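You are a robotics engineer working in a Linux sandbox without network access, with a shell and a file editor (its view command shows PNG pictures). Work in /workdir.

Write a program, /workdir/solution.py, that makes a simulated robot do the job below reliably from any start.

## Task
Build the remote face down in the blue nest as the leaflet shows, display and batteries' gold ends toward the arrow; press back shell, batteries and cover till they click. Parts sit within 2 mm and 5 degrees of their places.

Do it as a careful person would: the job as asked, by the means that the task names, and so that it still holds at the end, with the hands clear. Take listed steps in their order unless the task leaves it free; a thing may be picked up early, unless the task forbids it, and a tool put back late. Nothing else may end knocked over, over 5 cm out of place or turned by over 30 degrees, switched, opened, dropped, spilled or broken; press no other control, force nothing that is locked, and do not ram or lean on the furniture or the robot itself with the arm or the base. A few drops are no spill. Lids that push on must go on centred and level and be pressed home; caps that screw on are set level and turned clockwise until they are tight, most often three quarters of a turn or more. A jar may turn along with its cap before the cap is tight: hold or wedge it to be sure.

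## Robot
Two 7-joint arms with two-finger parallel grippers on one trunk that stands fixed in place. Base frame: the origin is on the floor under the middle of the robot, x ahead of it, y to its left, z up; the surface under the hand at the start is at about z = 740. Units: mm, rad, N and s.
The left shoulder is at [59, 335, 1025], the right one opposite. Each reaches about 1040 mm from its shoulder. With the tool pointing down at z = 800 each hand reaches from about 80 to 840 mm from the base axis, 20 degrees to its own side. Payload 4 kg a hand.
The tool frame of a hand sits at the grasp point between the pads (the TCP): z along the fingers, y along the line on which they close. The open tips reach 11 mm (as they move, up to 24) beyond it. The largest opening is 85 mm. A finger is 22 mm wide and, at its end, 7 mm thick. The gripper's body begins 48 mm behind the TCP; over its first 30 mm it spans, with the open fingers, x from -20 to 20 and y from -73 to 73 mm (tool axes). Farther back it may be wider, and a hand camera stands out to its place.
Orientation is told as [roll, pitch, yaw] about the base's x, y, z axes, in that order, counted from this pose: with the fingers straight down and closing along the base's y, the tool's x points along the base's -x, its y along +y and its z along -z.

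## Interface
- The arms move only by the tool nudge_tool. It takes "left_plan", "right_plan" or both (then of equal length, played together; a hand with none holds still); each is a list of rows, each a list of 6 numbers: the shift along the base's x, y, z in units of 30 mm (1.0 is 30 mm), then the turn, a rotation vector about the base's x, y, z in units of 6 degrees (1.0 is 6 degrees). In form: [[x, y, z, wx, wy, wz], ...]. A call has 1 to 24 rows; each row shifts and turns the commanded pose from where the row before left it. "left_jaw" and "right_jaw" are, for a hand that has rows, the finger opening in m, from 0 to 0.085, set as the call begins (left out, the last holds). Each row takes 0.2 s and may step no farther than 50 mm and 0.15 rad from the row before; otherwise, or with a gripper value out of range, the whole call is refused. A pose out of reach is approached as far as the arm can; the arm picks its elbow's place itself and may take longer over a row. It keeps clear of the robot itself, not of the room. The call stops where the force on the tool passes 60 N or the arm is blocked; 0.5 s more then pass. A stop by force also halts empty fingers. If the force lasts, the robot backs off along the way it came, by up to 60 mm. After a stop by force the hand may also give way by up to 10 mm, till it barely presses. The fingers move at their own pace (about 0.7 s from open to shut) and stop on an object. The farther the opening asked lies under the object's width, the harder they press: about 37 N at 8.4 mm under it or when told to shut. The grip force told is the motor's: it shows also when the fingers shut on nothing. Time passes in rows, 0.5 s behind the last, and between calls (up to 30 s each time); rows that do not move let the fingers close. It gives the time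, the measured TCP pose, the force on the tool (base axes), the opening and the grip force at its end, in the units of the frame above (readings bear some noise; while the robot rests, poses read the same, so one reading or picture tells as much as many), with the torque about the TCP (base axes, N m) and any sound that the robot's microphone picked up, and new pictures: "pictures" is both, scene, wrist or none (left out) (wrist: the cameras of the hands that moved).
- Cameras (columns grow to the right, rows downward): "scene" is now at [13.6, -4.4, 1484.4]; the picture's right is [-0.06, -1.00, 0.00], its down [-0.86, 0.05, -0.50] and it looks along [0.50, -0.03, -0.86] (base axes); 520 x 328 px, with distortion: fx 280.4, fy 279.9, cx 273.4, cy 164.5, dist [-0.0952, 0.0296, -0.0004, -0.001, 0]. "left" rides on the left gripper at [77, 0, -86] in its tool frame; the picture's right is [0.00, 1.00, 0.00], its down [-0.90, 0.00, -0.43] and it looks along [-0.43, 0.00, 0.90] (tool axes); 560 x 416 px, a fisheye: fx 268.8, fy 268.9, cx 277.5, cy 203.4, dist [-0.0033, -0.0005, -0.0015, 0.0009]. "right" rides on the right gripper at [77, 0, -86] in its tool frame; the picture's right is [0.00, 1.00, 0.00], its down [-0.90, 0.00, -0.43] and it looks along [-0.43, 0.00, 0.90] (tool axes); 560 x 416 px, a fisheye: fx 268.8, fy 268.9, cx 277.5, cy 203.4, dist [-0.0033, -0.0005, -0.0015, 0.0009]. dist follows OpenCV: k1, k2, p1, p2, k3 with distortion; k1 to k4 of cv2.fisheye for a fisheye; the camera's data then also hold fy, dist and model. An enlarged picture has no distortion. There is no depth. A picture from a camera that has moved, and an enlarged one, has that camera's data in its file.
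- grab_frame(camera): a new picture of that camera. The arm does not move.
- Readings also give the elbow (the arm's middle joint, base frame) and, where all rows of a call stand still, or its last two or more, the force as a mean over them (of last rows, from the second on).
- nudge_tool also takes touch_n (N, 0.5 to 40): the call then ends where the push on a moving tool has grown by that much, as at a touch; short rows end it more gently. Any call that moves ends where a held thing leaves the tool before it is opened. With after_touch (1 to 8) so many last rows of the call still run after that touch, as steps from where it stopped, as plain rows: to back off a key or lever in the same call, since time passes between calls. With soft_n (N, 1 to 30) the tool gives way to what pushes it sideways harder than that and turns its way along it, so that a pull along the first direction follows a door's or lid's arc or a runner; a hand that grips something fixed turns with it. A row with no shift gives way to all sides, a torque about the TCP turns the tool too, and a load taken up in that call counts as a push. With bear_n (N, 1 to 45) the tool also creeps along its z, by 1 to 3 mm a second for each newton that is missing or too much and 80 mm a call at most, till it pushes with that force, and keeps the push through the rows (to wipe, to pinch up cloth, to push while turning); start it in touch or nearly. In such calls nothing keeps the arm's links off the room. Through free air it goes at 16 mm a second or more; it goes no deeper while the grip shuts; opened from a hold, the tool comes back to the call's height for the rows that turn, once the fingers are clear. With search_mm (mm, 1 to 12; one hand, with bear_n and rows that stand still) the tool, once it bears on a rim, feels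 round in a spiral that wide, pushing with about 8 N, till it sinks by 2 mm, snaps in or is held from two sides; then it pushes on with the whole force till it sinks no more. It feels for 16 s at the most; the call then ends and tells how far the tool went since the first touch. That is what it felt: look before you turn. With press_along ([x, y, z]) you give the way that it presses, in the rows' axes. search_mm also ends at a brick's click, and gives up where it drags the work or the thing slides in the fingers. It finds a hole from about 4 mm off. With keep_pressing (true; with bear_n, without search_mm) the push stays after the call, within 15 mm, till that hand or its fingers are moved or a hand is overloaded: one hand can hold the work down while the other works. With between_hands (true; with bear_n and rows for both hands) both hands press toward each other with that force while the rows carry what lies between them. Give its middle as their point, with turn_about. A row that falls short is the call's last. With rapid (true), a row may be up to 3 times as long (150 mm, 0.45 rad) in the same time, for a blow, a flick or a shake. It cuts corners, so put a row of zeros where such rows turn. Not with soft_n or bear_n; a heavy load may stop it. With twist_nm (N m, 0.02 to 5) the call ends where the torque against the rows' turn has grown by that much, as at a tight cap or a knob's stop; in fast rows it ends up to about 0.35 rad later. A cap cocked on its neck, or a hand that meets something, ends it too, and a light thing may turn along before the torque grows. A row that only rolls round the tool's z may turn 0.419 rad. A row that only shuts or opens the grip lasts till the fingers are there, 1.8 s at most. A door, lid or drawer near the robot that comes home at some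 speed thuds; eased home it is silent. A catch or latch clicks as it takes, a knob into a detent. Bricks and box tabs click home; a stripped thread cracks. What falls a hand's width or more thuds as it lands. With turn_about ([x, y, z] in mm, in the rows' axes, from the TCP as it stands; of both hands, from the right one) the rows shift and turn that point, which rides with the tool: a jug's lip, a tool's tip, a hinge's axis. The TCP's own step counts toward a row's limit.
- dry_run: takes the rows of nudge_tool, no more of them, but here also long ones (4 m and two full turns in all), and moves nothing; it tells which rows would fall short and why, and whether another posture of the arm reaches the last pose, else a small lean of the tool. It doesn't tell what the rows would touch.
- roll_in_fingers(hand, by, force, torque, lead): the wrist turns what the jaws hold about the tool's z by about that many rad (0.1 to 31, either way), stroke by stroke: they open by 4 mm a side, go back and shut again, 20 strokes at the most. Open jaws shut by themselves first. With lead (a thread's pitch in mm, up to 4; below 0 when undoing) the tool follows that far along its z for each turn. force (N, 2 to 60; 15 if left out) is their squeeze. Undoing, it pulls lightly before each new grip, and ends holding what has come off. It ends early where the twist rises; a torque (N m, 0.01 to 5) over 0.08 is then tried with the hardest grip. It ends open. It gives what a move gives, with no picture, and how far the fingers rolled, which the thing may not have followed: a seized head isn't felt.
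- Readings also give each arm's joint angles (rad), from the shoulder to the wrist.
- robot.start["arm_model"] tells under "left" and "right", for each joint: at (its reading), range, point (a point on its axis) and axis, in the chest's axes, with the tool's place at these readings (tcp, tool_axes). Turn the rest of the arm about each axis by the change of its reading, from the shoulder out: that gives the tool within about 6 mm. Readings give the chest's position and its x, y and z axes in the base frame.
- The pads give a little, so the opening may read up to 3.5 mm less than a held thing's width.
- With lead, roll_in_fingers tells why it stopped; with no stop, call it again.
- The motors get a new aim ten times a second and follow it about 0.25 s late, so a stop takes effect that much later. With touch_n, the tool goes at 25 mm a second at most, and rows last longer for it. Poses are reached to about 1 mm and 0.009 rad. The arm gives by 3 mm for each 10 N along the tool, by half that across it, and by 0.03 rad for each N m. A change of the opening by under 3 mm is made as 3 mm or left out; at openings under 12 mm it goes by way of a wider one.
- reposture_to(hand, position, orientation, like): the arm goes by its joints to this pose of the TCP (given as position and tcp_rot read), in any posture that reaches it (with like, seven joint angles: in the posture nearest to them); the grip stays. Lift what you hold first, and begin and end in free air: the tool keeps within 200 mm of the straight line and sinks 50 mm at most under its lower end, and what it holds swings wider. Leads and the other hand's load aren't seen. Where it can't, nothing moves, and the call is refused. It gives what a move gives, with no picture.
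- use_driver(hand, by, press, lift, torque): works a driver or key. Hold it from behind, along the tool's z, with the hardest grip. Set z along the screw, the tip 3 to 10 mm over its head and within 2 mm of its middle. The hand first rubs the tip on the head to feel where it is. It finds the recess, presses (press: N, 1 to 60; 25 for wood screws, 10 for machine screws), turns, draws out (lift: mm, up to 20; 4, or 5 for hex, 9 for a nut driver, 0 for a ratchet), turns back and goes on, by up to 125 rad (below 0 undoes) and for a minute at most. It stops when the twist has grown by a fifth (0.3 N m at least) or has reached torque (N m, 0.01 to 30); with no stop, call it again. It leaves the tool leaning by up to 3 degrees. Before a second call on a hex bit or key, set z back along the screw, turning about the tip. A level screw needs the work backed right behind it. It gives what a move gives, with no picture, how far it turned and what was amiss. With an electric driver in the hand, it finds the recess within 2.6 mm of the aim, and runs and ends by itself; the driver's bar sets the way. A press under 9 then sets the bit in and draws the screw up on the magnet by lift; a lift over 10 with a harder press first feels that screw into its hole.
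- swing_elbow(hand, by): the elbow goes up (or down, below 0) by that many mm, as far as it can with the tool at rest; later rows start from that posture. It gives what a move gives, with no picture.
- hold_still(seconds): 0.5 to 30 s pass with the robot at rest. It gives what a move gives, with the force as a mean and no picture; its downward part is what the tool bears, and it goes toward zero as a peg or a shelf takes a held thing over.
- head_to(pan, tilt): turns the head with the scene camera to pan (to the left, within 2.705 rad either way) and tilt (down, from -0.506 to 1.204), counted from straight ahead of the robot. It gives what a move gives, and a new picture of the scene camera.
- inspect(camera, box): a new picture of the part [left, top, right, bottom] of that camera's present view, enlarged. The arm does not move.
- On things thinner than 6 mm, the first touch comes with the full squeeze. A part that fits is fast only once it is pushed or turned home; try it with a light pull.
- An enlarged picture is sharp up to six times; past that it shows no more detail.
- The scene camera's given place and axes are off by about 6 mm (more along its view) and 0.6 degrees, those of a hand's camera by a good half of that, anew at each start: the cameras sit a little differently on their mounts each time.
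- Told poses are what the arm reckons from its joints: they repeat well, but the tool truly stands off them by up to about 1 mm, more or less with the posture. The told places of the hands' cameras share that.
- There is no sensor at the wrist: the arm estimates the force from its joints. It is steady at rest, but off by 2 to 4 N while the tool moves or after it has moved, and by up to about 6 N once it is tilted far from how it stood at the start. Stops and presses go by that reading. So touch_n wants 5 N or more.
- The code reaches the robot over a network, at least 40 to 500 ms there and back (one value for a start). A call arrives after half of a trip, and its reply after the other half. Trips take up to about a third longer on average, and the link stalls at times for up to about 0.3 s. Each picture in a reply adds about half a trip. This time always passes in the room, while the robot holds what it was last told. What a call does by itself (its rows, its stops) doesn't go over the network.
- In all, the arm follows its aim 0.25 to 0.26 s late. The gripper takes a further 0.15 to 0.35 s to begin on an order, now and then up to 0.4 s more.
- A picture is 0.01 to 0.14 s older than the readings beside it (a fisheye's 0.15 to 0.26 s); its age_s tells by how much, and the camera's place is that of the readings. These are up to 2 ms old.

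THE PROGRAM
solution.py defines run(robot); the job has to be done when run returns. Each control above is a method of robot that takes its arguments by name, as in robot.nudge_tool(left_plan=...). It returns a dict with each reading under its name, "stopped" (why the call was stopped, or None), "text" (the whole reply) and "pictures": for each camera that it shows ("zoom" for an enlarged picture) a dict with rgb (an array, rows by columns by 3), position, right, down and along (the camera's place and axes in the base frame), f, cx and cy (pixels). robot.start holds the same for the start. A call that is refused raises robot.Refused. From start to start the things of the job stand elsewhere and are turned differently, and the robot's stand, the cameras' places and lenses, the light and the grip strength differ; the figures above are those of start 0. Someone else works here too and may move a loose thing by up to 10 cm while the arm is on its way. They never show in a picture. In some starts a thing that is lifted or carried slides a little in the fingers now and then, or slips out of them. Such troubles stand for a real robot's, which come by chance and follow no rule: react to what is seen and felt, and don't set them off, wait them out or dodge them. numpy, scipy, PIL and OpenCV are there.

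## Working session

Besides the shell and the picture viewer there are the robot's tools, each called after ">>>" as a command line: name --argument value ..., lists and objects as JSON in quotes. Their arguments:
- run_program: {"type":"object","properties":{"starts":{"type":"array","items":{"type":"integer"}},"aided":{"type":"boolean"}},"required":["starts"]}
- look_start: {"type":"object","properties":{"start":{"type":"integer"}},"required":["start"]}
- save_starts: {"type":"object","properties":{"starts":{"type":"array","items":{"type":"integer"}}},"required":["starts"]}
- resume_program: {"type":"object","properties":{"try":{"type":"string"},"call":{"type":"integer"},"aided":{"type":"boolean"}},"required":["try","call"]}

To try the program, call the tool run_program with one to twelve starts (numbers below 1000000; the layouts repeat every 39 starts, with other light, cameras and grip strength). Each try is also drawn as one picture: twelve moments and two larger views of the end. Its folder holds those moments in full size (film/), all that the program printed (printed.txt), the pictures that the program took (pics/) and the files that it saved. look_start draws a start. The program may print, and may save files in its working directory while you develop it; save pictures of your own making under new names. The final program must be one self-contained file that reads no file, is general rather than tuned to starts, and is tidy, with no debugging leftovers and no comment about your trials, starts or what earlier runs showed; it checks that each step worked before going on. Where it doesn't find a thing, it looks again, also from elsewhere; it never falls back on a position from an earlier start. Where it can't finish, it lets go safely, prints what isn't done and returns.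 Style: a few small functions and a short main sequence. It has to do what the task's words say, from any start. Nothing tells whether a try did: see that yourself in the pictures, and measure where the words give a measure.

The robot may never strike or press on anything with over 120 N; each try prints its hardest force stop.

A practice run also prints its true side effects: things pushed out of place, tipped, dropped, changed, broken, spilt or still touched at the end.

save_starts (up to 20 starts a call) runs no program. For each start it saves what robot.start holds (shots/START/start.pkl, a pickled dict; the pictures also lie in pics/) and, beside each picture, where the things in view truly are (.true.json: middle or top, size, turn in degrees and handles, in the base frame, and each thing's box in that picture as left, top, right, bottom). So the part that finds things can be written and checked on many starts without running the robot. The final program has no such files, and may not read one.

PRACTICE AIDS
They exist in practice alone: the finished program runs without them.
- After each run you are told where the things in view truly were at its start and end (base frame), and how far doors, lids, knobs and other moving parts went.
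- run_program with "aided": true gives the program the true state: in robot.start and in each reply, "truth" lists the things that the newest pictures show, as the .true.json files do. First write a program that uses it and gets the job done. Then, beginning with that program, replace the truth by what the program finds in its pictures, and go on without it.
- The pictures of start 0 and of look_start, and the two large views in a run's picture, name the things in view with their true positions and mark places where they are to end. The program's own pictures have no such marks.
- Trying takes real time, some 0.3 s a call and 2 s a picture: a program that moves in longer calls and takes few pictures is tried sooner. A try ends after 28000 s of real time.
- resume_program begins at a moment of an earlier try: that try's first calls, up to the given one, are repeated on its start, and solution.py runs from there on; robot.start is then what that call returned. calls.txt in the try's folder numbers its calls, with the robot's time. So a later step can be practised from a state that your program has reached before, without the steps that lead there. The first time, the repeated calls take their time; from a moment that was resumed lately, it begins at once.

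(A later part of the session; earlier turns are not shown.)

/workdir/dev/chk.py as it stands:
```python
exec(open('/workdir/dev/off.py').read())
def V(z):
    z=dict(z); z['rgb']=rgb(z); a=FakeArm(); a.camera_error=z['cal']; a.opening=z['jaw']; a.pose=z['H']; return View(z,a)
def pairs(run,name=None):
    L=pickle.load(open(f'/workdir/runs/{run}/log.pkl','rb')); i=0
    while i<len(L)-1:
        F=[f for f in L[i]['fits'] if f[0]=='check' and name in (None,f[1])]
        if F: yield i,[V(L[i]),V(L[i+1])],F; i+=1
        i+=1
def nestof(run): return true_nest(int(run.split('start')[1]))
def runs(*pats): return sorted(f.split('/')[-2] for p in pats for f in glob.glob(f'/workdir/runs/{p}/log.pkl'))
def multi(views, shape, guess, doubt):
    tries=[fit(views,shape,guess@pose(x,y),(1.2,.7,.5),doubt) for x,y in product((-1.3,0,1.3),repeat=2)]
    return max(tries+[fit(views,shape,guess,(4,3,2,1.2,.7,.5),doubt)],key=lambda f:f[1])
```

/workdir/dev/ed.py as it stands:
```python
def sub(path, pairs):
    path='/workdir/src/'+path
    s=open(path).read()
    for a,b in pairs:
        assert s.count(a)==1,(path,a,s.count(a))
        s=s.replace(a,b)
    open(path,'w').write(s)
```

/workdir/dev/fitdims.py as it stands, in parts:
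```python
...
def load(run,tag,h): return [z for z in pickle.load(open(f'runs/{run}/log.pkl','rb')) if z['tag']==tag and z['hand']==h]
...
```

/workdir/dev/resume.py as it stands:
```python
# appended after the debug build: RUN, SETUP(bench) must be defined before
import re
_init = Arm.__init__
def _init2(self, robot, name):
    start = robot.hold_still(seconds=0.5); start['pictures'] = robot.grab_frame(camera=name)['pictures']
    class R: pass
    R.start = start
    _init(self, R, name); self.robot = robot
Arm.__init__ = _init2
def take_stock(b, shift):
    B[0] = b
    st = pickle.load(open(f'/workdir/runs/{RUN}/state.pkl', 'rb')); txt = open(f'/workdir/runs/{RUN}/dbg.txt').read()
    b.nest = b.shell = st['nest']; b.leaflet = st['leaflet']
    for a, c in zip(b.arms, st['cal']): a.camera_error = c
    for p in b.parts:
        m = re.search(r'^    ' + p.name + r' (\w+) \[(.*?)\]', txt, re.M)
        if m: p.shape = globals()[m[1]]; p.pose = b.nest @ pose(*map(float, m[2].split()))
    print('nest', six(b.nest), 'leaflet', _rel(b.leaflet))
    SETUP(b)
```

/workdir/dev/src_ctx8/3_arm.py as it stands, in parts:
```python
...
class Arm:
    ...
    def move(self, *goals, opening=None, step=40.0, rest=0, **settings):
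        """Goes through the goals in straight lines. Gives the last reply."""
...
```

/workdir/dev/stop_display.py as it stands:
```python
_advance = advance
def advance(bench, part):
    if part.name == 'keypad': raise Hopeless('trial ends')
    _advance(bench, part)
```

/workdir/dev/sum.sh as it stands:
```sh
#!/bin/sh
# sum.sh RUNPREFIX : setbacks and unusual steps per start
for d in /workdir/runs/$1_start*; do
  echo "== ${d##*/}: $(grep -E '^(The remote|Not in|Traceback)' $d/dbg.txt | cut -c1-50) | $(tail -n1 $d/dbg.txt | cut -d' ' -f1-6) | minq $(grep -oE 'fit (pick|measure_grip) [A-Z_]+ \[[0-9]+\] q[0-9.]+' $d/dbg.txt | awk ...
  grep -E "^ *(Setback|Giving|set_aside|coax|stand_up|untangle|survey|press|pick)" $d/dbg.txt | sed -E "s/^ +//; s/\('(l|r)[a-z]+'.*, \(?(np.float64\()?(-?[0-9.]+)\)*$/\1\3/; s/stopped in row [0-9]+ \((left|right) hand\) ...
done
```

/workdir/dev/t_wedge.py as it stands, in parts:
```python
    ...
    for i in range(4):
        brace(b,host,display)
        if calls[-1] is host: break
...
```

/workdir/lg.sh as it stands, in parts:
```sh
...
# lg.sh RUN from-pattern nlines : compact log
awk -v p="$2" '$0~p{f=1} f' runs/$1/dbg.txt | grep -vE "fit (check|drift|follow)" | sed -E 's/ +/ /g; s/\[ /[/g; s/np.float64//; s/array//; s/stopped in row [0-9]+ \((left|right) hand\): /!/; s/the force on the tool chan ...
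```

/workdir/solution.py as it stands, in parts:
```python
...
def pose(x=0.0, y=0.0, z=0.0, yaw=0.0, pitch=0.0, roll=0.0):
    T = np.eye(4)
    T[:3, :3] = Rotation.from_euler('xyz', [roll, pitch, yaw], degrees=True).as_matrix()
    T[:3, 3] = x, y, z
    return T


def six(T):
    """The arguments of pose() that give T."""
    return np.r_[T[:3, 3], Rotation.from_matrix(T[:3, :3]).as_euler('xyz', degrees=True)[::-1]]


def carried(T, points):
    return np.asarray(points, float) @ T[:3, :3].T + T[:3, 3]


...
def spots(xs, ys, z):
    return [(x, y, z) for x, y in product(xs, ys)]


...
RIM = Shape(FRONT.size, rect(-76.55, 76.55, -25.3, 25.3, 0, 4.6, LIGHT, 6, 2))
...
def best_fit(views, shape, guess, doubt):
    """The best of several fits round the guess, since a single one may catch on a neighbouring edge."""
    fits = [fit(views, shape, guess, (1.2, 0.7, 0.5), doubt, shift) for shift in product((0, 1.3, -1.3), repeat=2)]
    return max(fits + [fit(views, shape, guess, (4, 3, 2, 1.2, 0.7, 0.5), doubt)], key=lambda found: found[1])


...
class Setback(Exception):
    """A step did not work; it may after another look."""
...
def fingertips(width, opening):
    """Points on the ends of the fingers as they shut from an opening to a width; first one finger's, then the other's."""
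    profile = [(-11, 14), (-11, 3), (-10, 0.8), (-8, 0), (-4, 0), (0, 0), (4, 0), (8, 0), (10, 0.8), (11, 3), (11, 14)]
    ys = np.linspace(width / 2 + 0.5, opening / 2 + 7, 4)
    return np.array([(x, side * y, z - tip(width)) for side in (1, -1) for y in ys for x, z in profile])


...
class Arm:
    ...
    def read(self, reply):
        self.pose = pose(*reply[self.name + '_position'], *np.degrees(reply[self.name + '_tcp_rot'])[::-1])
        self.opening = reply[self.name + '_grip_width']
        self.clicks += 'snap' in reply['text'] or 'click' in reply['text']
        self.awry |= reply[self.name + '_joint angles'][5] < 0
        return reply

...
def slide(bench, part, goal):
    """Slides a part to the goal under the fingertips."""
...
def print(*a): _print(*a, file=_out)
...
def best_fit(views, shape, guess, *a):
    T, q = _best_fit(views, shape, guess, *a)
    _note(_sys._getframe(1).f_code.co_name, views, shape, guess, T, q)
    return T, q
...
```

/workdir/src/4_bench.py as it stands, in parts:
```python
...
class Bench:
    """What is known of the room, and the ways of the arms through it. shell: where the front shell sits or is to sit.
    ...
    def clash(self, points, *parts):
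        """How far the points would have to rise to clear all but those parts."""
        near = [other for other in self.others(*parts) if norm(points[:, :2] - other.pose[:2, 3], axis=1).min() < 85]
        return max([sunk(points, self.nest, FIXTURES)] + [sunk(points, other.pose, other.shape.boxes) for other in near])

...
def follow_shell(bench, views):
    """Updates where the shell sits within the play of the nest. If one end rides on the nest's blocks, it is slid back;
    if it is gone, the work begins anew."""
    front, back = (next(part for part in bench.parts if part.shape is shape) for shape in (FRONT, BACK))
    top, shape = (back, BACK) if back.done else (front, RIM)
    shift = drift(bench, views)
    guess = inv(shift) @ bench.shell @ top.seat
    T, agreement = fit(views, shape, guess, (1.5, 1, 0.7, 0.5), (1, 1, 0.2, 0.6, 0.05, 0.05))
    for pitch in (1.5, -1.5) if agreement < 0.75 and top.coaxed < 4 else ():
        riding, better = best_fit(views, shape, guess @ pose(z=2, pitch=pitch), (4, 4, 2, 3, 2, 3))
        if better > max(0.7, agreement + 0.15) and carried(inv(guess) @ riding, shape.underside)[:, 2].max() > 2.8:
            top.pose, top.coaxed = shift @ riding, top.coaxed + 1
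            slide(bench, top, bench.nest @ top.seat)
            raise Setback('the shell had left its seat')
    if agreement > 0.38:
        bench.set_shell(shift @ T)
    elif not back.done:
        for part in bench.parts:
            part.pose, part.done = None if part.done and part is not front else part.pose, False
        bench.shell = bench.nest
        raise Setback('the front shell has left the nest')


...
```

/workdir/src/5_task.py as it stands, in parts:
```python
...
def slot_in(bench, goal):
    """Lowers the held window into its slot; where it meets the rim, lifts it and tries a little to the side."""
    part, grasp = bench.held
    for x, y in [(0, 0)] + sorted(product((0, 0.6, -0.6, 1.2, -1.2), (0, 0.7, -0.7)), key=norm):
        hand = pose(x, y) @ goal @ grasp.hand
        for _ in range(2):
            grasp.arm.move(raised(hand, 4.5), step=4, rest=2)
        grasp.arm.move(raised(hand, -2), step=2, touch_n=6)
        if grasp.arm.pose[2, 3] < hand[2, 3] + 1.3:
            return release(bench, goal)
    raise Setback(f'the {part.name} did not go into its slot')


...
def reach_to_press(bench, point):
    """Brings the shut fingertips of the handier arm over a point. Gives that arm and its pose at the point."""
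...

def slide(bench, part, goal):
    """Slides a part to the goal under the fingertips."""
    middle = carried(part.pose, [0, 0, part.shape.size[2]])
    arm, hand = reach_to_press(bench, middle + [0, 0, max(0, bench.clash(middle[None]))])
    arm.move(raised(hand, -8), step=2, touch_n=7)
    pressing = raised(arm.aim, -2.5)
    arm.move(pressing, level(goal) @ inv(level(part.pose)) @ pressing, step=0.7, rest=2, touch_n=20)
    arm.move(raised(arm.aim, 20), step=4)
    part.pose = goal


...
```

```bash
cd /workdir && cat > /tmp/e3.py <<'E'
exec(open('dev/ed.py').read())
sub('4_bench.py',[('''    for pitch in (1.5, -1.5) if agreement < 0.75 and top.coaxed < 4 else ():
        riding, better = best_fit(views, shape, guess @ pose(z=2, pitch=pitch), (4, 4, 2, 3, 2, 3))
        if better > max(0.7, agreement + 0.15) and carried(inv(guess) @ riding, shape.underside)[:, 2].max() > 2.8:
            top.pose, top.coaxed = shift @ riding, top.coaxed + 1
            slide(bench, top, bench.nest @ top.seat)
            raise Setback('the shell had left its seat')
''','''    for pitch in (1.5, -1.5) if agreement < 0.96 and top.coaxed < 4 else ():
        riding, better = best_fit(views, shape, T @ pose(z=2, pitch=pitch), (4, 4, 2, 3, 2, 3))
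        off = inv(bench.nest @ top.seat) @ shift @ riding
        if better > max(0.7, agreement + 0.04) and carried(off, shape.underside)[:, 2].max() > 2.8:
            top.pose, top.coaxed, bench.shell = shift @ riding, top.coaxed + 1, bench.nest
            slide(bench, top, bench.nest @ top.seat @ inv(off))
            top.pose = bench.nest @ top.seat
            raise Setback('the shell had left its seat')
''')])
E
python /tmp/e3.py; ./build.sh debug; cat dev/resume.py dev/e_16.py dev/stop_display.py >> solution.py
cat > dev/t_shell.py <<'E'
exec(open('/workdir/dev/chk.py').read())
rows=[]; t0=time.time()
for run in runs('054*','052_start16','038*','039*','040*','041*'):
    L=pickle.load(open(f'/workdir/runs/{run}/log.pkl','rb')); i=0
    while i<len(L)-1:
        F=[f for f in L[i]['fits'] if f[0]=='follow_shell']
        if F:
            who,n,T,q,g=F[0]; vs=[V(L[i]),V(L[i+1])]; sh=globals()[n]
            for e in (1,-1) if q<0.96 else ():
                T2,q2=best_fit(vs,sh,T@pose(0,0,2,0,1.5*e),(4,4,2,3,2,3))
                rel=inv(g)@T2
                rows.append((q2-q,q,q2,carried(rel,RIM.underside)[:,2].max(),run,i,n,e,six(rel).round(1)))
            i+=1
        i+=1
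print(len(rows),time.time()-t0)
for r in sorted([r for r in rows if r[3]>2.3],key=lambda r:-r[0])[:12]: print('%.2f %.2f %.2f top %.1f'%r[:4],*r[4:])
E
python dev/t_shell.py
```

```text
1560 solution.py
328 42.66052603721619
0.49 0.41 0.89 top 4.9 040_start24 85 BACK 1 [-3.6  2.4  2.3 -2.   1.7  0.9]
0.49 0.41 0.89 top 4.7 040_start24 85 BACK -1 [-3.6  2.4  2.3 -2.1  1.7  0.5]
0.47 0.53 1.00 top 4.6 052_start16 61 RIM 1 [-2.5  1.5  2.1 -1.8  1.6  0.7]
0.47 0.53 1.00 top 4.3 052_start16 61 RIM -1 [-2.5  1.6  2.1 -1.8  1.6  0.1]
0.44 0.56 1.00 top 5.1 054_start16 0 RIM -1 [-2.2  2.1  2.2 -1.9  1.9 -0.6]
0.44 0.56 1.00 top 5.1 054_start16 0 RIM 1 [-2.2  2.1  2.2 -1.9  2.  -0.6]
0.29 0.65 0.94 top 4.1 040_start28 59 RIM 1 [-3.1 -0.1  1.8  0.1  1.4  0.9]
0.28 0.65 0.93 top 4.2 040_start28 59 RIM -1 [-3.1 -0.1  1.8  0.1  1.4  1.2]
0.15 0.85 1.00 top 4.6 054_start16 2 RIM 1 [-0.7  1.2  1.8 -0.9  1.9 -0.7]
0.15 0.85 1.00 top 4.5 054_start16 2 RIM -1 [-0.7  1.2  1.8 -1.   1.8 -0.7]
```

>>> resume_program --try "052_start16" --call 263

```text
start 16: the program ran to its end; ended at 1056 s after 37 calls; force stops 0; side effects: none; picture: runs/055_start16/film.png
truly, at the start (base frame, mm): front shell middle [671.0, 294.0, 756.0], turned -139.0 degrees; rubber keypad middle [601.0, 88.0, 755.0], turned 164.0 degrees; display middle [675.0, 325.0, 754.0], turned -90.0 degrees; circuit board middle [523.0, 400.0, 750.0], turned -19.0 degrees; infrared window middle [622.0, -153.0, 749.0], turned -98.0 degrees; back shell middle [625.0, -25.0, 753.0], turned -90.0 degrees; small battery middle [577.0, -106.0, 757.0], turned -90.0 degrees; small battery middle [577.0, -181.0, 757.0], turned -90.0 degrees; battery cover middle [439.0, -244.0, 743.0], turned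 -109.0 degrees; leaflet middle [874.0, 153.0, 873.0], turned -84.0 degrees
truly, at the end (base frame, mm): front shell middle [625.0, 110.0, 756.0], turned -90.0 degrees; rubber keypad middle [460.0, 0.0, 743.0], turned -90.0 degrees; display middle [670.0, 110.0, 755.0], turned -90.0 degrees; circuit board middle [523.0, 400.0, 750.0], turned -19.0 degrees; infrared window middle [622.0, -153.0, 749.0], turned -98.0 degrees; back shell middle [625.0, -25.0, 753.0], turned -90.0 degrees; small battery middle [577.0, -106.0, 757.0], turned -90.0 degrees; small battery middle [577.0, -181.0, 757.0], turned -90.0 degrees; battery cover middle [439.0, -244.0, 743.0], turned -109.0 degrees
Not in place: keypad, infrared window, circuit board, back s
```

```bash
cd /workdir && sed -E 's/ +/ /g; s/\[ /[/g; s/stopped in row [0-9]+ \((left|right) hand\): /!/; s/the force on the tool changed.*/touch/' runs/055_start16/dbg.txt | grep -v "fit drift" | cut -c1-150
```

```text
nest [625.17 110.09 752. -0.02 0. 0. ] leaflet [153.5 31.7 -10.5 6. 0. 0. ]
locate display 
 fit follow_shell RIM [0, 1] q0.55 [-1.9 1.1 -0.5 -1.3 -0.1 -0.1] d [-2.1 1.3 -0.3 -1.2 -0. -0. ]
 fit follow_shell RIM [0, 1] q1.00 [-2.2 1.8 2. -2. 1.9 -0.1] d [-0.3 0.7 0.5 -0.7 0.5 -0. ]
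 slide front shell 
 mv l t999 [-2.4 1.8 28. 179.6 0. 0. ] miss [-0.2 -0.2 5. ] F [0.4, 1.6, 2.0] w 0.0 16.8 !touch
 mv l t1003 [1.6 -0.6 27.4 -176.3 -0.2 -0.1] miss [-0.8 1.6 1.9] F [-1.6, 2.0, 5.9] w 0.0 17.5 
 => display DISPLAY [43.2 0.3 1.1 -2. 1. 0.1] off [-2.3 0.3 0.4 -2. 1. 0.1]
Setback: the shell had left its seat
locate display 
 fit follow_shell RIM [2, 3] q0.42 [0.2 0.2 0.1 0.1 -0. 0. ] d [0.1 0.4 0.1 0.2 -0. 0. ]
 fit follow_shell RIM [2, 3] q1.00 [0.3 1.3 1.8 -1.5 1.3 1.8] d [0.2 1.1 -0.3 -1.6 -0.2 1.8]
 slide front shell 
 mv l t1023 [0.7 1.3 27.7 0.3 0.1 -0.1] miss [0.4 -0.1 5.1] F [1.4, 2.0, 0.8] w 0.0 17.5 !touch
 mv l t1026 [0.9 -0.6 27.6 2.7 -0.2 0.4] miss [0.7 1.2 2.4] F [1.1, 3.9, 5.7] w 0.0 17.9 
 => display DISPLAY [43.2 0.3 1.1 -2. 1. 0.1] off [-2.3 0.3 0.4 -2. 1. 0.1]
Setback: the shell had left its seat
locate display 
 fit follow_shell RIM [4, 5] q0.74 [-0.3 0.5 0.3 -0.5 -0.1 0. ] d [-0.2 0.5 0.6 -0.4 -0. 0. ]
 fit follow_shell RIM [4, 5] q1.00 [0.2 0.8 1.6 -1. 1.2 1. ] d [0.5 0.3 -0.7 -0.5 -0.2 1. ]
 slide front shell 
 mv l t1040 [0.5 0.9 27.8 -0.3 0.1 0. ] miss [0.2 0.1 5. ] F [-0.1, 1.8, 2.1] w 0.0 19.7 !touch
 mv l t1042 [-0.2 -1.3 25.5 1.8 -0.1 0.1] miss [-0.2 -0.4 0.2] F [1.6, 1.4, 3.1] w 0.0 15.6 
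 => display DISPLAY [43.2 0.3 1.1 -2. 1. 0.1] off [-2.3 0.3 0.4 -2. 1. 0.1]
Setback: the shell had left its seat
locate display 
 fit follow_shell RIM [6, 7] q0.96 [0.2 -0.5 -0.4 -0. 0. -0. ] d [0.1 -0.2 -0.2 0. 0. 0. ]
 fit check DISPLAY [6, 7] q0.89 [45.5 -0.7 -0.1 0.2 -0.9 0.3] d [2.3 -0.9 -1.1 2.1 -2. 0.2]
 => display DISPLAY [45.4 -0.4 0.1 0.2 -1. 0.4] off [-0.2 -0.2 -0.6 0.2 -1. 0.4]
Giving up: trial ends
Not in place: keypad, infrared window, circuit board, back shell, first battery, second battery, battery cover
cpu 3 MB 129 pictures 8 done ['front shell', 'display']
```

```bash
cd /workdir && cat > /tmp/e4.py <<'E'
exec(open('dev/ed.py').read())
sub('4_bench.py',[('''    for pitch in (1.5, -1.5) if agreement < 0.96 and top.coaxed < 4 else ():
        riding, better = best_fit(views, shape, T @ pose(z=2, pitch=pitch), (4, 4, 2, 3, 2, 3))
''','''    for pitch in (1.5, -1.5) if agreement < 0.96 and top.coaxed < 5 else ():
        riding, better = best_fit(views, shape, T @ pose(z=2, pitch=pitch), (4, 4, 2, 3, 2, 3))
'''),("slide(bench, top, bench.nest @ top.seat @ inv(off))","slide(bench, top, bench.nest @ top.seat @ inv(off), 58 * np.sign(off[2, 0]))")])
sub('5_task.py',[('''def slide(bench, part, goal):
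    """Slides a part to the goal under the fingertips."""
    middle = carried(part.pose, [0, 0, part.shape.size[2]])
    arm, hand = reach_to_press(bench, middle + [0, 0, max(0, bench.clash(middle[None]))])
''','''def slide(bench, part, goal, x=0):
    """Slides a part to the goal under the fingertips, which bear on it at that x."""
    patch = carried(part.pose, spots((x - 10, x, x + 10), (-6, 0, 6), 0))
    arm, hand = reach_to_press(bench, patch.mean(0) + [0, 0, bench.clash(patch)])
''')])
E
python /tmp/e4.py; ./build.sh debug; cat dev/resume.py dev/e_16.py dev/stop_display.py >> solution.py
```

```text
1560 solution.py
```

>>> resume_program --try "052_start16" --call 263

```text
start 16: the program ran to its end; ended at 1021 s after 20 calls; force stops 0; side effects: none; picture: runs/056_start16/film.png
truly, at the start (base frame, mm): front shell middle [671.0, 294.0, 756.0], turned -139.0 degrees; rubber keypad middle [601.0, 88.0, 755.0], turned 164.0 degrees; display middle [675.0, 325.0, 754.0], turned -90.0 degrees; circuit board middle [523.0, 400.0, 750.0], turned -19.0 degrees; infrared window middle [622.0, -153.0, 749.0], turned -98.0 degrees; back shell middle [625.0, -25.0, 753.0], turned -90.0 degrees; small battery middle [577.0, -106.0, 757.0], turned -90.0 degrees; small battery middle [577.0, -181.0, 757.0], turned -90.0 degrees; battery cover middle [439.0, -244.0, 743.0], turned -109.0 degrees; leaflet middle [874.0, 153.0, 873.0], turned -84.0 degrees
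truly, at the end (base frame, mm): front shell middle [625.0, 110.0, 756.0], turned -90.0 degrees; rubber keypad middle [460.0, 0.0, 743.0], turned -90.0 degrees; display middle [671.0, 110.0, 755.0], turned -90.0 degrees; circuit board middle [523.0, 400.0, 750.0], turned -19.0 degrees; infrared window middle [622.0, -153.0, 749.0], turned -98.0 degrees; back shell middle [625.0, -25.0, 753.0], turned -90.0 degrees; small battery middle [577.0, -106.0, 757.0], turned -90.0 degrees; small battery middle [577.0, -181.0, 757.0], turned -90.0 degrees; battery cover middle [439.0, -244.0, 743.0], turned -109.0 degrees
Not in place: keypad, infrared window, circuit board, back s
```

```bash
cd /workdir && sed -E 's/ +/ /g; s/\[ /[/g; s/stopped in row [0-9]+ \((left|right) hand\): /!/; s/the force on the tool changed.*/touch/' runs/056_start16/dbg.txt | grep -v "fit drift" | cut -c1-150
```

```text
nest [625.17 110.09 752. -0.02 0. 0. ] leaflet [153.5 31.7 -10.5 6. 0. 0. ]
locate display 
 fit follow_shell RIM [0, 1] q0.54 [-1.9 1.1 -0.5 -1.3 -0.1 -0.1] d [-2.1 1.3 -0.3 -1.2 -0. -0. ]
 fit follow_shell RIM [0, 1] q1.00 [-2.2 1.8 2. -2. 1.9 -0.1] d [-0.3 0.7 0.5 -0.7 0.5 0. ]
 slide front shell 
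 mv l t999 [-60. 3.8 28. -179.7 -0.1 0. ] miss [0.3 -0.2 5.6] F [1.1, 1.4, 1.4] w 0.0 19.7 !touch
 mv l t1004 [-55.2 -3.7 25.7 -176.1 0.1 -0.1] miss [0.1 0.4 0.2] F [1.8, 2.1, 0.1] w 0.0 20.4 
 => display DISPLAY [43.2 0.3 1.1 -2. 1. 0.1] off [-2.3 0.3 0.4 -2. 1. 0.1]
Setback: the shell had left its seat
locate display 
 fit follow_shell RIM [2, 3] q1.00 [0.2 -0.5 -0.4 -0.1 -0. 0. ] d [0.1 -0.4 -0.2 0.1 0. 0. ]
 fit check DISPLAY [2, 3] q0.90 [45.6 -0.9 0.1 -0. -0.5 -0.4] d [2.5 -1.1 -1. 2. -1.5 -0.5]
 => display DISPLAY [45.5 -0.7 0.3 0.1 -0.5 -0.4] off [-0.1 -0.4 -0.4 0. -0.5 -0.4]
Giving up: trial ends
Not in place: keypad, infrared window, circuit board, back shell, first battery, second battery, battery cover
cpu 2 MB 126 pictures 4 done ['front shell', 'display']
```

```bash
cd /workdir && cat > /tmp/e5.py <<'E'
exec(open('dev/ed.py').read())
sub('5_task.py',[('''    for _ in range(2):
        arm.move(pose(*way * (gone - (50 if free else 5))) @ start, step=2, rest=2, touch_n=20)
''','''    relaxed = pose(*way * ((arm.pose - start)[:3, 3] @ way - 3)) @ start
    for _ in range(2):
        arm.move(relaxed, step=2, rest=2, touch_n=40)
''')])
E
python /tmp/e5.py
python dev/t_wedge.py 2>&1 | tail -3; sed -i 's/brace(b,host,display)/brace(b,host,display,caught)/' dev/t_wedge.py; python dev/t_wedge.py; ./build.sh debug
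```

```text
    brace(b,host,display)
    ~~~~~^^^^^^^^^^^^^^^^
TypeError: brace() missing 1 required positional argument: 'caught'
layout 0 nest [674.98  59.92] caught [-36.79 -16.06   0.77 147.96   0.58  -0.8 ]
   move front shell cost -0.0 grasp -0.0 right [ 0.    0.   21.28  0.    0.    0.  ] to [-109.9   -73.37  -11.      0.84    0.      0.  ] 4
   host clash -1.0 display -2.3
   foothold [-41.44   7.19  27.78 -90.    22.     0.  ] 19.8 [np.float64(0.5), np.float64(0.5)]
   foothold [-41.44   7.19  27.78  90.   -22.     0.  ] 19.8 [np.float64(0.5), np.float64(0.5)]
layout 7 nest [624.62  60.33] caught [-32.34  14.61   0.15  94.8   -0.85   0.12]
   move battery cover cost 1.4 grasp 0.8 left [-15.89   0.    22.78  -0.   -12.     0.  ] to [-165.01    9.55  -12.      0.04    0.      0.  ] 168
   move front shell cost -0.0 grasp 0.0 right [ 0.    0.   21.28  0.    0.    0.  ] to [-132.9  -105.04  -11.    -90.      0.      0.  ] 1
   host clash -1.0 display -1.8
   foothold [-32.34 -11.78  27.69  90.    22.    -0.  ] 0 [np.float64(0.6), np.float64(0.5)]
   foothold [-32.34 -11.78  27.69 -90.   -22.     0.  ] 0 [np.float64(0.6), np.float64(0.5)]
layout 16 nest [625.13 110.09] caught [-21.05  22.58   0.08  49.81  -0.51   0.35]
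   move front shell cost 0.5 grasp 0.6 left [24.    0.   21.28  0.    0.    0.  ] to [-132.9    51.65  -11.    -90.      0.      0.  ] 1
   host clash -1.0 display -1.8
   foothold [-21.42  -5.94  27.93  90.    22.    -0.  ] 10.0 [np.float64(0.4), inf]
   foothold [-21.42  -5.94  27.93 -90.   -22.     0.  ] 10.0 [np.float64(0.4), inf]
layout 32 nest [675.53 110.08] caught [28.65  7.31  0.24 -0.59  1.31  0.28]
   move keypad cost 1.0 grasp 0.4 left [ 0.    0.   17.92 90.    0.    0.  ] to [-234.99   -5.53  -12.      0.11    0.      0.  ] 116
   move front shell cost 0.1 grasp 0.3 left [-12.     0.    21.28   0.     0.     0.  ] to [-132.9   101.35  -11.    -90.      0.      0.  ] 1
   host clash -1.0 display -1.6
   foothold [ 28.65 -15.43  27.69  90.    22.    -0.  ] 0 [np.float64(0.4), inf]
   foothold [ 28.65 -15.43  27.69 -90.   -22.     0.  ] 0 [np.float64(0.4), inf]
layout 8 nest [625.09  60.11] caught [ -33.1    30.63    0.56 -179.97   -1.35   -0.77]
   move back shell cost 0.9 grasp 0.1 right [-6.   -0.   23.98  0.    0.   -0.  ] to [-268.87 -166.94  -12.      0.39    0.      0.  ] 148
   move circuit board cost 0.1 grasp 0.1 right [ 4.56  0.   28.98  0.    0.    0.  ] to [-129.05 -105.8   -11.    -90.      0.      0.  ] 1
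   host clash -1.0 display -1.8
   foothold [-33.1    7.97  26.89  90.    22.    -0.  ] 0 [np.float64(0.5), np.float64(0.5)]
   foothold [-33.1    7.97  26.89 -90.   -22.     0.  ] 0 [np.float64(0.5), np.float64(0.5)]
layout 11 nest [625.09  60.11] caught [ -20.     7.    -1.4 -129.     0.     0. ]
   move back shell cost 0.9 grasp 0.1 right [-6.   -0.   23.98  0.    0.   -0.  ] to [-198.63 -201.47  -12.      0.39    0.      0.  ] 154
   move circuit board cost 0.1 grasp 0.1 right [ 4.56  0.   28.98  0.    0.    0.  ] to [-129.05  -92.7   -11.    -90.      0.      0.  ] 1
   host clash -1.0 display -0.6
   foothold [-20.42 -19.51  27.11  90.    22.    -0.  ] 14.3 [np.float64(0.5), np.float64(0.5)]
   foothold [-20.42 -19.51  27.11 -90.   -22.     0.  ] 14.3 [np.float64(0.5), np.float64(0.5)]
layout 14 nest [725.21 109.64] caught [-35.34   2.04  -0.67 150.31   0.32   0.34]
   move keypad cost 1.2 grasp -0.2 left [  0.   0.  23. 180.   0.   0.] to [-165.19  100.04  -12.      0.11    0.      0.  ] 166
   move circuit board cost -0.1 grasp -0.1 left [ 4.56  0.   28.98  0.    0.    0.  ] to [-114.26  -65.27  -11.     -9.99    0.      0.  ] 4
   host clash -1.0 display -1.1
   foothold [-30.38 -20.89  26.95  90.    22.    -0.  ] 20.5 [np.float64(0.5), inf]
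   foothold [-30.38 -20.89  26.95 -90.   -22.     0.  ] 20.5 [np.float64(0.5), np.float64(1.1)]
layout 23 nest [625.19 -39.93] caught [-44.48   3.32   0.21 -75.82  -0.69  -0.14]
   move circuit board cost -0.0 grasp 0.0 left [ 4.56  0.   28.98  0.    0.    0.  ] to [-100.99   77.68  -11.     -7.84    0.      0.  ] 4
   host clash -1.0 display -1.9
   foothold [-46.44 -20.4   26.6   90.    22.    -0.  ] 27.1 [np.float64(0.5), inf]
   foothold [-46.44 -20.4   26.6  -90.   -22.     0.  ] 27.1 [np.float64(0.5), inf]
1561 solution.py
```

View /tmp/m.png

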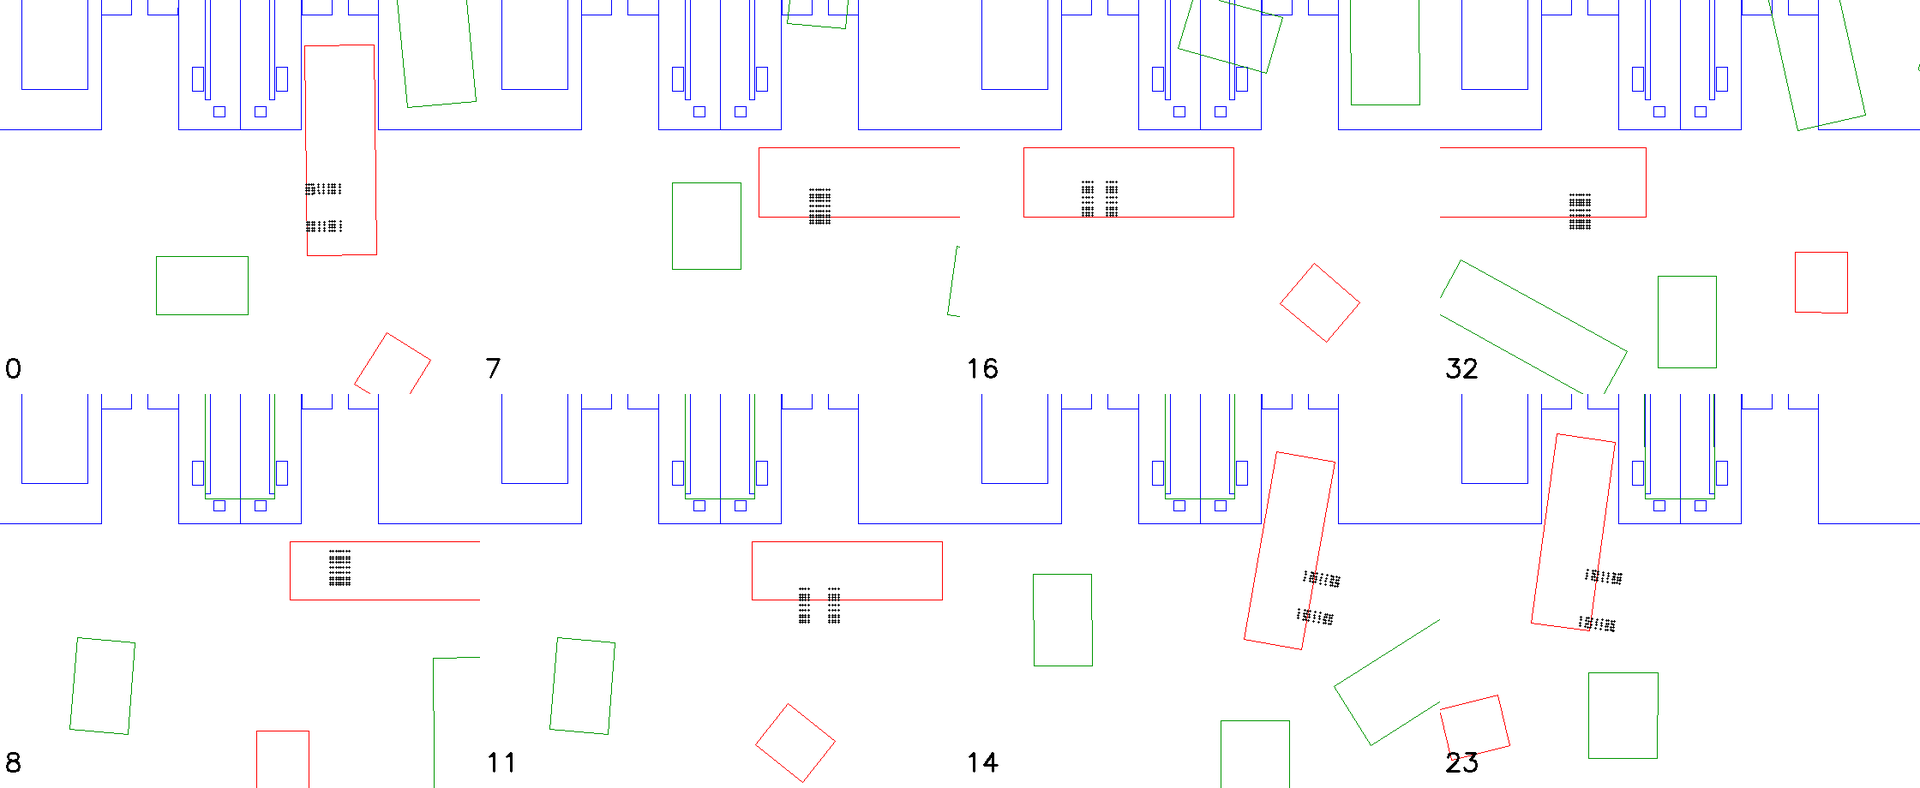

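>>> run_program --starts '[78,85,94,101,110,86,92]'

```text
start 78: the program ran to its end; ended at 1779 s after 415 calls; force stops 0; side effects: none; picture: runs/057_start78/film.png
truly, at the start (base frame, mm): front shell middle [703.0, 242.0, 757.0], turned 122.0 degrees; rubber keypad middle [466.0, 88.0, 743.0], turned 180.0 degrees; display middle [725.0, 275.0, 754.0], turned -90.0 degrees; circuit board middle [653.0, 429.0, 750.0], turned -125.0 degrees; infrared window middle [676.0, -205.0, 749.0], turned -86.0 degrees; back shell middle [674.0, -80.0, 753.0], turned -85.0 degrees; small battery middle [627.0, -156.0, 757.0], turned -90.0 degrees; small battery middle [627.0, -231.0, 757.0], turned -90.0 degrees; battery cover middle [702.0, -355.0, 743.0], turned 117.0 degrees
truly, at the end (base frame, mm): front shell middle [546.0, 21.0, 745.0], turned 5.0 degrees; rubber keypad middle [466.0, 88.0, 743.0], turned 180.0 degrees; display middle [586.0, -12.0, 743.0], turned 163.0 degrees; circuit board middle [653.0, 429.0, 750.0], turned -125.0 degrees; infrared window middle [676.0, -205.0, 749.0], turned -86.0 degrees; back shell middle [674.0, -80.0, 753.0], turned -85.0 degrees; small battery middle [627.0, -156.0, 757.0], turned -90.0 degrees; small battery middle [627.0, -231.0, 757.0], turned -90.0 degrees; battery cover middle [702.0, -355.0, 743.0], turned 117.0 degrees
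Not in place: front shell, display, keypad, infrared window,

start 85: the program ran to its end; ended at 2536 s after 848 calls; force stops 0; side effects: none; picture: runs/057_start85/film.png
truly, at the start (base frame, mm): front shell middle [657.0, 246.0, 756.0], turned 174.0 degrees; rubber keypad middle [639.0, -13.0, 747.0], turned -95.0 degrees; display middle [675.0, 275.0, 754.0], turned -90.0 degrees; circuit board middle [688.0, 465.0, 746.0], turned 60.0 degrees; back shell middle [410.0, -185.0, 749.0], turned 173.0 degrees; small battery middle [577.0, -156.0, 757.0], turned -90.0 degrees; small battery middle [577.0, -231.0, 757.0], turned -90.0 degrees; battery cover middle [460.0, 72.0, 743.0], turned 9.0 degrees
truly, at the end (base frame, mm): front shell middle [504.0, -38.0, 744.0], turned 180.0 degrees; rubber keypad middle [640.0, -13.0, 747.0], turned -96.0 degrees; display middle [623.0, -7.0, 755.0], turned -93.0 degrees; circuit board middle [688.0, 465.0, 746.0], turned 60.0 degrees; infrared window middle [691.0, -240.0, 749.0], turned -60.0 degrees; back shell middle [410.0, -185.0, 749.0], turned 173.0 degrees; small battery middle [577.0, -156.0, 757.0], turned -90.0 degrees; small battery middle [577.0, -231.0, 757.0], turned -90.0 degrees; battery cover middle [461.0, 70.0, 743.0], turned -90.0 degrees
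Not in place: front shell, display, keypad, infrared window,

start 94: the program ran to its end; ended at 1647 s after 535 calls; force stops 0; side effects: none; picture: runs/057_start94/film.png
truly, at the start (base frame, mm): front shell middle [671.0, 294.0, 756.0], turned -139.0 degrees; rubber keypad middle [601.0, 88.0, 755.0], turned 164.0 degrees; display middle [675.0, 325.0, 754.0], turned -90.0 degrees; circuit board middle [523.0, 400.0, 750.0], turned -19.0 degrees; infrared window middle [622.0, -153.0, 749.0], turned -98.0 degrees; back shell middle [625.0, -25.0, 753.0], turned -90.0 degrees; small battery middle [577.0, -106.0, 757.0], turned -90.0 degrees; small battery middle [577.0, -181.0, 757.0], turned -90.0 degrees; battery cover middle [439.0, -244.0, 743.0], turned -109.0 degrees
truly, at the end (base frame, mm): front shell middle [625.0, 110.0, 756.0], turned -90.0 degrees; rubber keypad middle [612.0, 110.0, 754.0], turned -90.0 degrees; display middle [671.0, 110.0, 755.0], turned -90.0 degrees; circuit board middle [624.0, 110.0, 763.0], turned -90.0 degrees; infrared window middle [698.0, 110.0, 759.0], turned -90.0 degrees; back shell middle [625.0, 110.0, 765.0], turned -90.0 degrees; small battery middle [579.0, 122.0, 766.0], turned -89.0 degrees; small battery middle [579.0, 99.0, 766.0], turned -91.0 degrees; battery cover middle [580.0, 110.0, 770.0], turned -91.0 degrees
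The remote is built.

start 101: the program ran to its end; ended at 1018 s after 423 calls; force stops 0; side effects: none; picture: runs/057_start101/film.png
truly, at the start (base frame, mm): front shell middle [477.0, -38.0, 744.0], turned -5.0 degrees; rubber keypad middle [724.0, 358.0, 743.0], turned -8.0 degrees; display middle [675.0, 175.0, 754.0], turned -90.0 degrees; circuit board middle [690.0, 219.0, 758.0], turned -14.0 degrees; infrared window middle [605.0, -290.0, 749.0], turned -66.0 degrees; back shell middle [407.0, -408.0, 749.0], turned 72.0 degrees; small battery middle [577.0, -256.0, 757.0], turned -90.0 degrees; small battery middle [577.0, -331.0, 757.0], turned -90.0 degrees; battery cover middle [610.0, -12.0, 755.0], turned -154.0 degrees; leaflet middle [846.0, 22.0, 873.0], turned -90.0 degrees
truly, at the end (base frame, mm): front shell middle [625.0, -40.0, 756.0], turned -90.0 degrees; rubber keypad middle [612.0, -40.0, 754.0], turned -90.0 degrees; display middle [671.0, -39.0, 755.0], turned -90.0 degrees; circuit board middle [624.0, -39.0, 763.0], turned -90.0 degrees; infrared window middle [698.0, -40.0, 759.0], turned 90.0 degrees; back shell middle [625.0, -40.0, 765.0], turned -90.0 degrees; small battery middle [579.0, -28.0, 766.0], turned -89.0 degrees; small battery middle [579.0, -52.0, 766.0], turned -90.0 degrees; battery cover middle [580.0, -40.0, 770.0], turned -90.0 degrees
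The remote is built.

start 110: the program ran to its end; ended at 1177 s after 504 calls; force stops 0; side effects: none; picture: runs/057_start110/film.png
truly, at the start (base frame, mm): front shell middle [697.0, 317.0, 757.0], turned -90.0 degrees; rubber keypad middle [588.0, 166.0, 750.0], turned -80.0 degrees; display middle [725.0, 325.0, 755.0], turned -90.0 degrees; circuit board middle [433.0, 220.0, 746.0], turned 151.0 degrees; infrared window middle [625.0, -73.0, 749.0], turned -99.0 degrees; back shell middle [660.0, 17.0, 752.0], turned -77.0 degrees; small battery middle [627.0, -106.0, 757.0], turned -90.0 degrees; small battery middle [627.0, -181.0, 757.0], turned -90.0 degrees; battery cover middle [478.0, -117.0, 743.0], turned -105.0 degrees
truly, at the end (base frame, mm): front shell middle [675.0, 110.0, 756.0], turned -90.0 degrees; rubber keypad middle [662.0, 110.0, 754.0], turned -90.0 degrees; display middle [720.0, 110.0, 755.0], turned -90.0 degrees; circuit board middle [674.0, 110.0, 763.0], turned -90.0 degrees; infrared window middle [746.0, 110.0, 759.0], turned -90.0 degrees; back shell middle [675.0, 110.0, 765.0], turned -90.0 degrees; small battery middle [629.0, 98.0, 766.0], turned -91.0 degrees; small battery middle [629.0, 122.0, 766.0], turned -91.0 degrees; battery cover middle [630.0, 110.0, 770.0], turned 90.0 degrees
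The remote is built.

start 86: the program ran to its end; ended at 658 s after 308 calls; force stops 0; side effects: none; picture: runs/057_start86/film.png
truly, at the start (base frame, mm): front shell middle [625.0, 195.0, 756.0], turned -90.0 degrees; rubber keypad middle [412.0, 161.0, 743.0], turned -94.0 degrees; display middle [675.0, 276.0, 757.0], turned -90.0 degrees; circuit board middle [642.0, 306.0, 755.0], turned 90.0 degrees; infrared window middle [624.0, -215.0, 749.0], turned -104.0 degrees; back shell middle [568.0, -58.0, 753.0], turned 79.0 degrees; small battery middle [577.0, -156.0, 757.0], turned -90.0 degrees; small battery middle [577.0, -231.0, 757.0], turned -90.0 degrees; battery cover middle [787.0, -265.0, 743.0], turned 73.0 degrees
truly, at the end (base frame, mm): front shell middle [625.0, 60.0, 756.0], turned -90.0 degrees; rubber keypad middle [612.0, 60.0, 754.0], turned -90.0 degrees; display middle [671.0, 60.0, 755.0], turned -89.0 degrees; circuit board middle [508.0, -43.0, 746.0], turned 180.0 degrees; infrared window middle [728.0, 59.0, 745.0], turned -90.0 degrees; back shell middle [354.0, -105.0, 749.0], turned -90.0 degrees; small battery middle [577.0, -156.0, 757.0], turned -90.0 degrees; small battery middle [577.0, -231.0, 757.0], turned -90.0 degrees; battery cover middle [787.0, -265.0, 743.0], turned 73.0 degrees
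Not in place: infrared window, circuit board, back shell, fi

start 92: the program ran to its end; ended at 1187 s after 540 calls; force stops 0; side effects: none; picture: runs/057_start92/film.png
truly, at the start (base frame, mm): front shell middle [492.0, 287.0, 744.0], turned 17.0 degrees; rubber keypad middle [563.0, 153.0, 743.0], turned -121.0 degrees; display middle [775.0, 325.0, 754.0], turned -90.0 degrees; circuit board middle [744.0, 309.0, 759.0], turned 119.0 degrees; infrared window middle [721.0, -141.0, 749.0], turned -86.0 degrees; back shell middle [531.0, -66.0, 749.0], turned -148.0 degrees; small battery middle [677.0, -106.0, 757.0], turned -90.0 degrees; small battery middle [677.0, -181.0, 757.0], turned -90.0 degrees; battery cover middle [729.0, 162.0, 753.0], turned 51.0 degrees
truly, at the end (base frame, mm): front shell middle [725.0, 110.0, 756.0], turned -90.0 degrees; rubber keypad middle [712.0, 110.0, 754.0], turned -90.0 degrees; display middle [771.0, 111.0, 755.0], turned -90.0 degrees; circuit board middle [724.0, 109.0, 764.0], turned -90.0 degrees; infrared window middle [798.0, 109.0, 759.0], turned -90.0 degrees; back shell middle [725.0, 110.0, 765.0], turned -90.0 degrees; small battery middle [679.0, 98.0, 766.0], turned -89.0 degrees; small battery middle [679.0, 122.0, 766.0], turned -90.0 degrees; battery cover middle [680.0, 110.0, 770.0], turned -90.0 degrees
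The remote is built.
```

```bash
cd /workdir; cp -r src dev/src_057; dev/sum.sh 057 900; grep -E "caught|^ *(push_out|brace|Setback)" runs/057_start78/dbg.txt | sed -E 's/ +/ /g' | cut -c1-130
```

```text
== 057_start101: The remote is built. | cpu 88 MB 432 pictures 121 | minq q0.59 measure_grip WINDOW
set_aside(battery) battery:r0.0 front:r4.7 untangle(circuit) set_aside(circuit) circuit:l-0.1 set_aside(circuit) circuit:l-0.1 set_aside(circuit) circuit:l0.1 display:l0.2 keypad:l2.1 infrared:r-0.3 circuit:l0.1 back:r-0.3 press(back) first:r0.2 press(first) second:r0.1 press(second) battery:r2.2 press(battery) 

== 057_start110: The remote is built. | cpu 82 MB 431 pictures 142 | minq q0.35 measure_grip BOARD
untangle(front) set_aside(front) front:l-0.0 set_aside(keypad) keypad:l0.4 set_aside(front) front:l3.6 <left !the held thing left the tool> set_aside(front) front:l0.3 set_aside(front) front:l54.9 set_aside(front) front:l0.6 set_aside(front) front:l1.2 set_aside(front) front:l0.6 <the grip on the front shell missed> front:l213.5 <left !the held thing left the tool> front:l170.5 display:l0.2 keypad:l-0.1 infrared:l0.5 circuit:l-0.1 back:l0.1 press(back) first:r0.6 press(first) second:r0.4 press(second) battery:r0.4 press(battery) 

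== 057_start78: Not in place: front shell, display, keypad, infrar | cpu 68 MB 431 pictures 85 | minq q0.84 pick FRONT
untangle(front) set_aside(front) front:l-0.2 <left !the held thing left the tool> set_aside(front) front:l-0.2 set_aside(front) front:r0.0 set_aside(front) front:r-0.0 set_aside(front) front:l0.3 set_aside(front) front:l3.7 <the grip on the front shell missed> set_aside(front) front:l4.2 Giving up: the display would not come loose 

== 057_start85: Not in place: front shell, display, keypad, infrar | cpu 190 MB 810 pictures 327 | minq q0.82 pick FRONT
untangle(front) set_aside(front) front:l-0.2 set_aside(battery) battery:l0.8 set_aside(front) front:r0.0 survey survey <the display was not found> survey survey <the display was not found> survey survey <the display was not found> survey survey <the display was not found> survey survey <the display was not found> survey survey <the display was not found> survey survey <the display was not found> survey survey <the display was not found> survey survey <the display was not found> Giving up: the display would not come loose 

== 057_start86: Not in place: infrared window, circuit board, back | cpu 72 MB 429 pictures 98 | minq q0.68 measure_grip WINDOW
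front:l-0.2 untangle(circuit) set_aside(circuit) circuit:l-0.0 set_aside(back) back:r0.1 set_aside(circuit) circuit:l0.1 display:l0.4 keypad:l-0.2 infrared:r0.2 infrared:l0.8 set_aside(infrared) <there is no way to move the infrared window aside> set_aside(infrared) <there is no way to move the infrared window aside> set_aside(infrared) <there is no way to move the infrared window aside> set_aside(infrared) <there is no way to move the infrared window aside> set_aside(infrared) <there is no way to move the infrared window aside> set_aside(infrared) <there is no way to move the infrared window aside> set_aside(infrared) <there is no way to move the infrared window aside> set_aside(infrared) <there is no way to move the infrared window aside> set_aside(infrared) <there is no way to move the infrared window aside> set_aside(infrared) <there is no way to move the infrared window aside> set_a

== 057_start92: The remote is built. | cpu 108 MB 491 pictures 162 | minq q0.03 pick KEYPAD
set_aside(battery) battery:l-0.1 front:l3.2 untangle(circuit) set_aside(circuit) circuit:l-0.2 <left !the held thing left the tool> set_aside(keypad) keypad:l-0.2 set_aside(circuit) circuit:l-0.0 survey set_aside(circuit) circuit:l0.1 set_aside(circuit) circuit:l0.0 display:l0.7 keypad:l-0.1 <the keypad has moved> keypad:l-0.2 infrared:l2.3 circuit:l0.1 back:l0.2 press(back) first:r1.3 press(first) second:r0.7 press(second) battery:l0.1 press(battery) 

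== 057_start94: The remote is built. | cpu 81 MB 416 pictures 134 | minq q0.12 pick BOARD
untangle(front) set_aside(front) front:l0.7 set_aside(front) front:l0.6 set_aside(keypad) keypad:l-0.1 front:l3.3 set_aside(display) display:l-0.2 display:l0.3 keypad:l0.0 infrared:l0.7 circuit:l-0.3 <the circuit board has moved> circuit:l-0.3 back:l0.2 press(back) first:l0.6 press(first) second:r0.3 press(second) battery:r7.0 press(battery) 

Setback: the left arm did not get through: stopped in row 4 (left hand): the held thing left the tool; the commanded pose is now t
 caught [-36.1 -16.1 0. 148. 1. -1.2] host [ 3. 183.9 0.2 -149.7 0.4 0.5]
 brace front shell 
 caught [-36.2 -16.6 -0.6 148.4 -0.6 -1.7] host [-111.3 -73.2 -11.8 0.8 0.6 -0.6]
 push_out front shell 
 caught [-35.9 -20.8 0. 148.9 0.5 -1.9] host [-124.2 -74.1 -6.6 4.9 -2.7 4.4]
 brace front shell 
 caught [-35.9 -21.2 -1. 149.1 1.2 -5. ] host [-111.4 -73.2 -11.2 0.6 -0.1 -2.3]
 push_out front shell 
 caught [-36.4 -20.7 0.6 149.3 -0.4 -1.6] host [-115.7 -75. -11.9 2.5 -0.5 -1.2]
 push_out front shell 
 caught [-36.2 -23. -1.6 150. 1. -3.5] host [-124.3 -77.5 -8.8 5.5 -1.6 -2. ]
 brace front shell 
 caught [-36.1 -22.6 -0.1 150.1 1.5 -4.1] host [-110.8 -74. -11.2 0.4 -0.3 -1.6]
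 push_out front shell 
 caught [-36.1 -23.5 -0.7 150.4 -0.9 -0.9] host [-115.6 -76.2 -11.5 4.3 0. -2.1]
 push_out front shell 
 caught [-36. -24. 0.4 151.1 0.7 -1.9] host [-115.4 -76.5 -11.5 4.4 -0.3 -1.4]
 push_out front shell 
 caught [-36.3 -24.7 -1.6 151.3 -1.2 -1.3] host [-118.8 -74.2 -11.1 2.2 -0.1 -2.3]
 push_out front shell 
 caught [-34.9 -35.3 -0.7 158.6 0.7 -3.5] host [-130.9 -78. -11.2 5.5 -0.4 -1.8]
 brace front shell 
 caught [-35.9 -35.4 -1.7 158.5 -0.1 -3.7] host [-132.8 -37.7 -10.3 89.5 0.4 -5.2]
 brace front shell 
Setback: the grip on the front shell missed
 caught [-35.8 -35.1 -1. 158.7 -0.5 -4.2] host [-136.3 -38.3 -10.4 88. 0.2 -4.7]
 brace front shell 
 caught [-35.4 -35.4 -1.7 158.3 1. -3.7] host [-131.8 -36.3 -11.1 90.2 -0.1 -2.3]
 push_out front shell 
```

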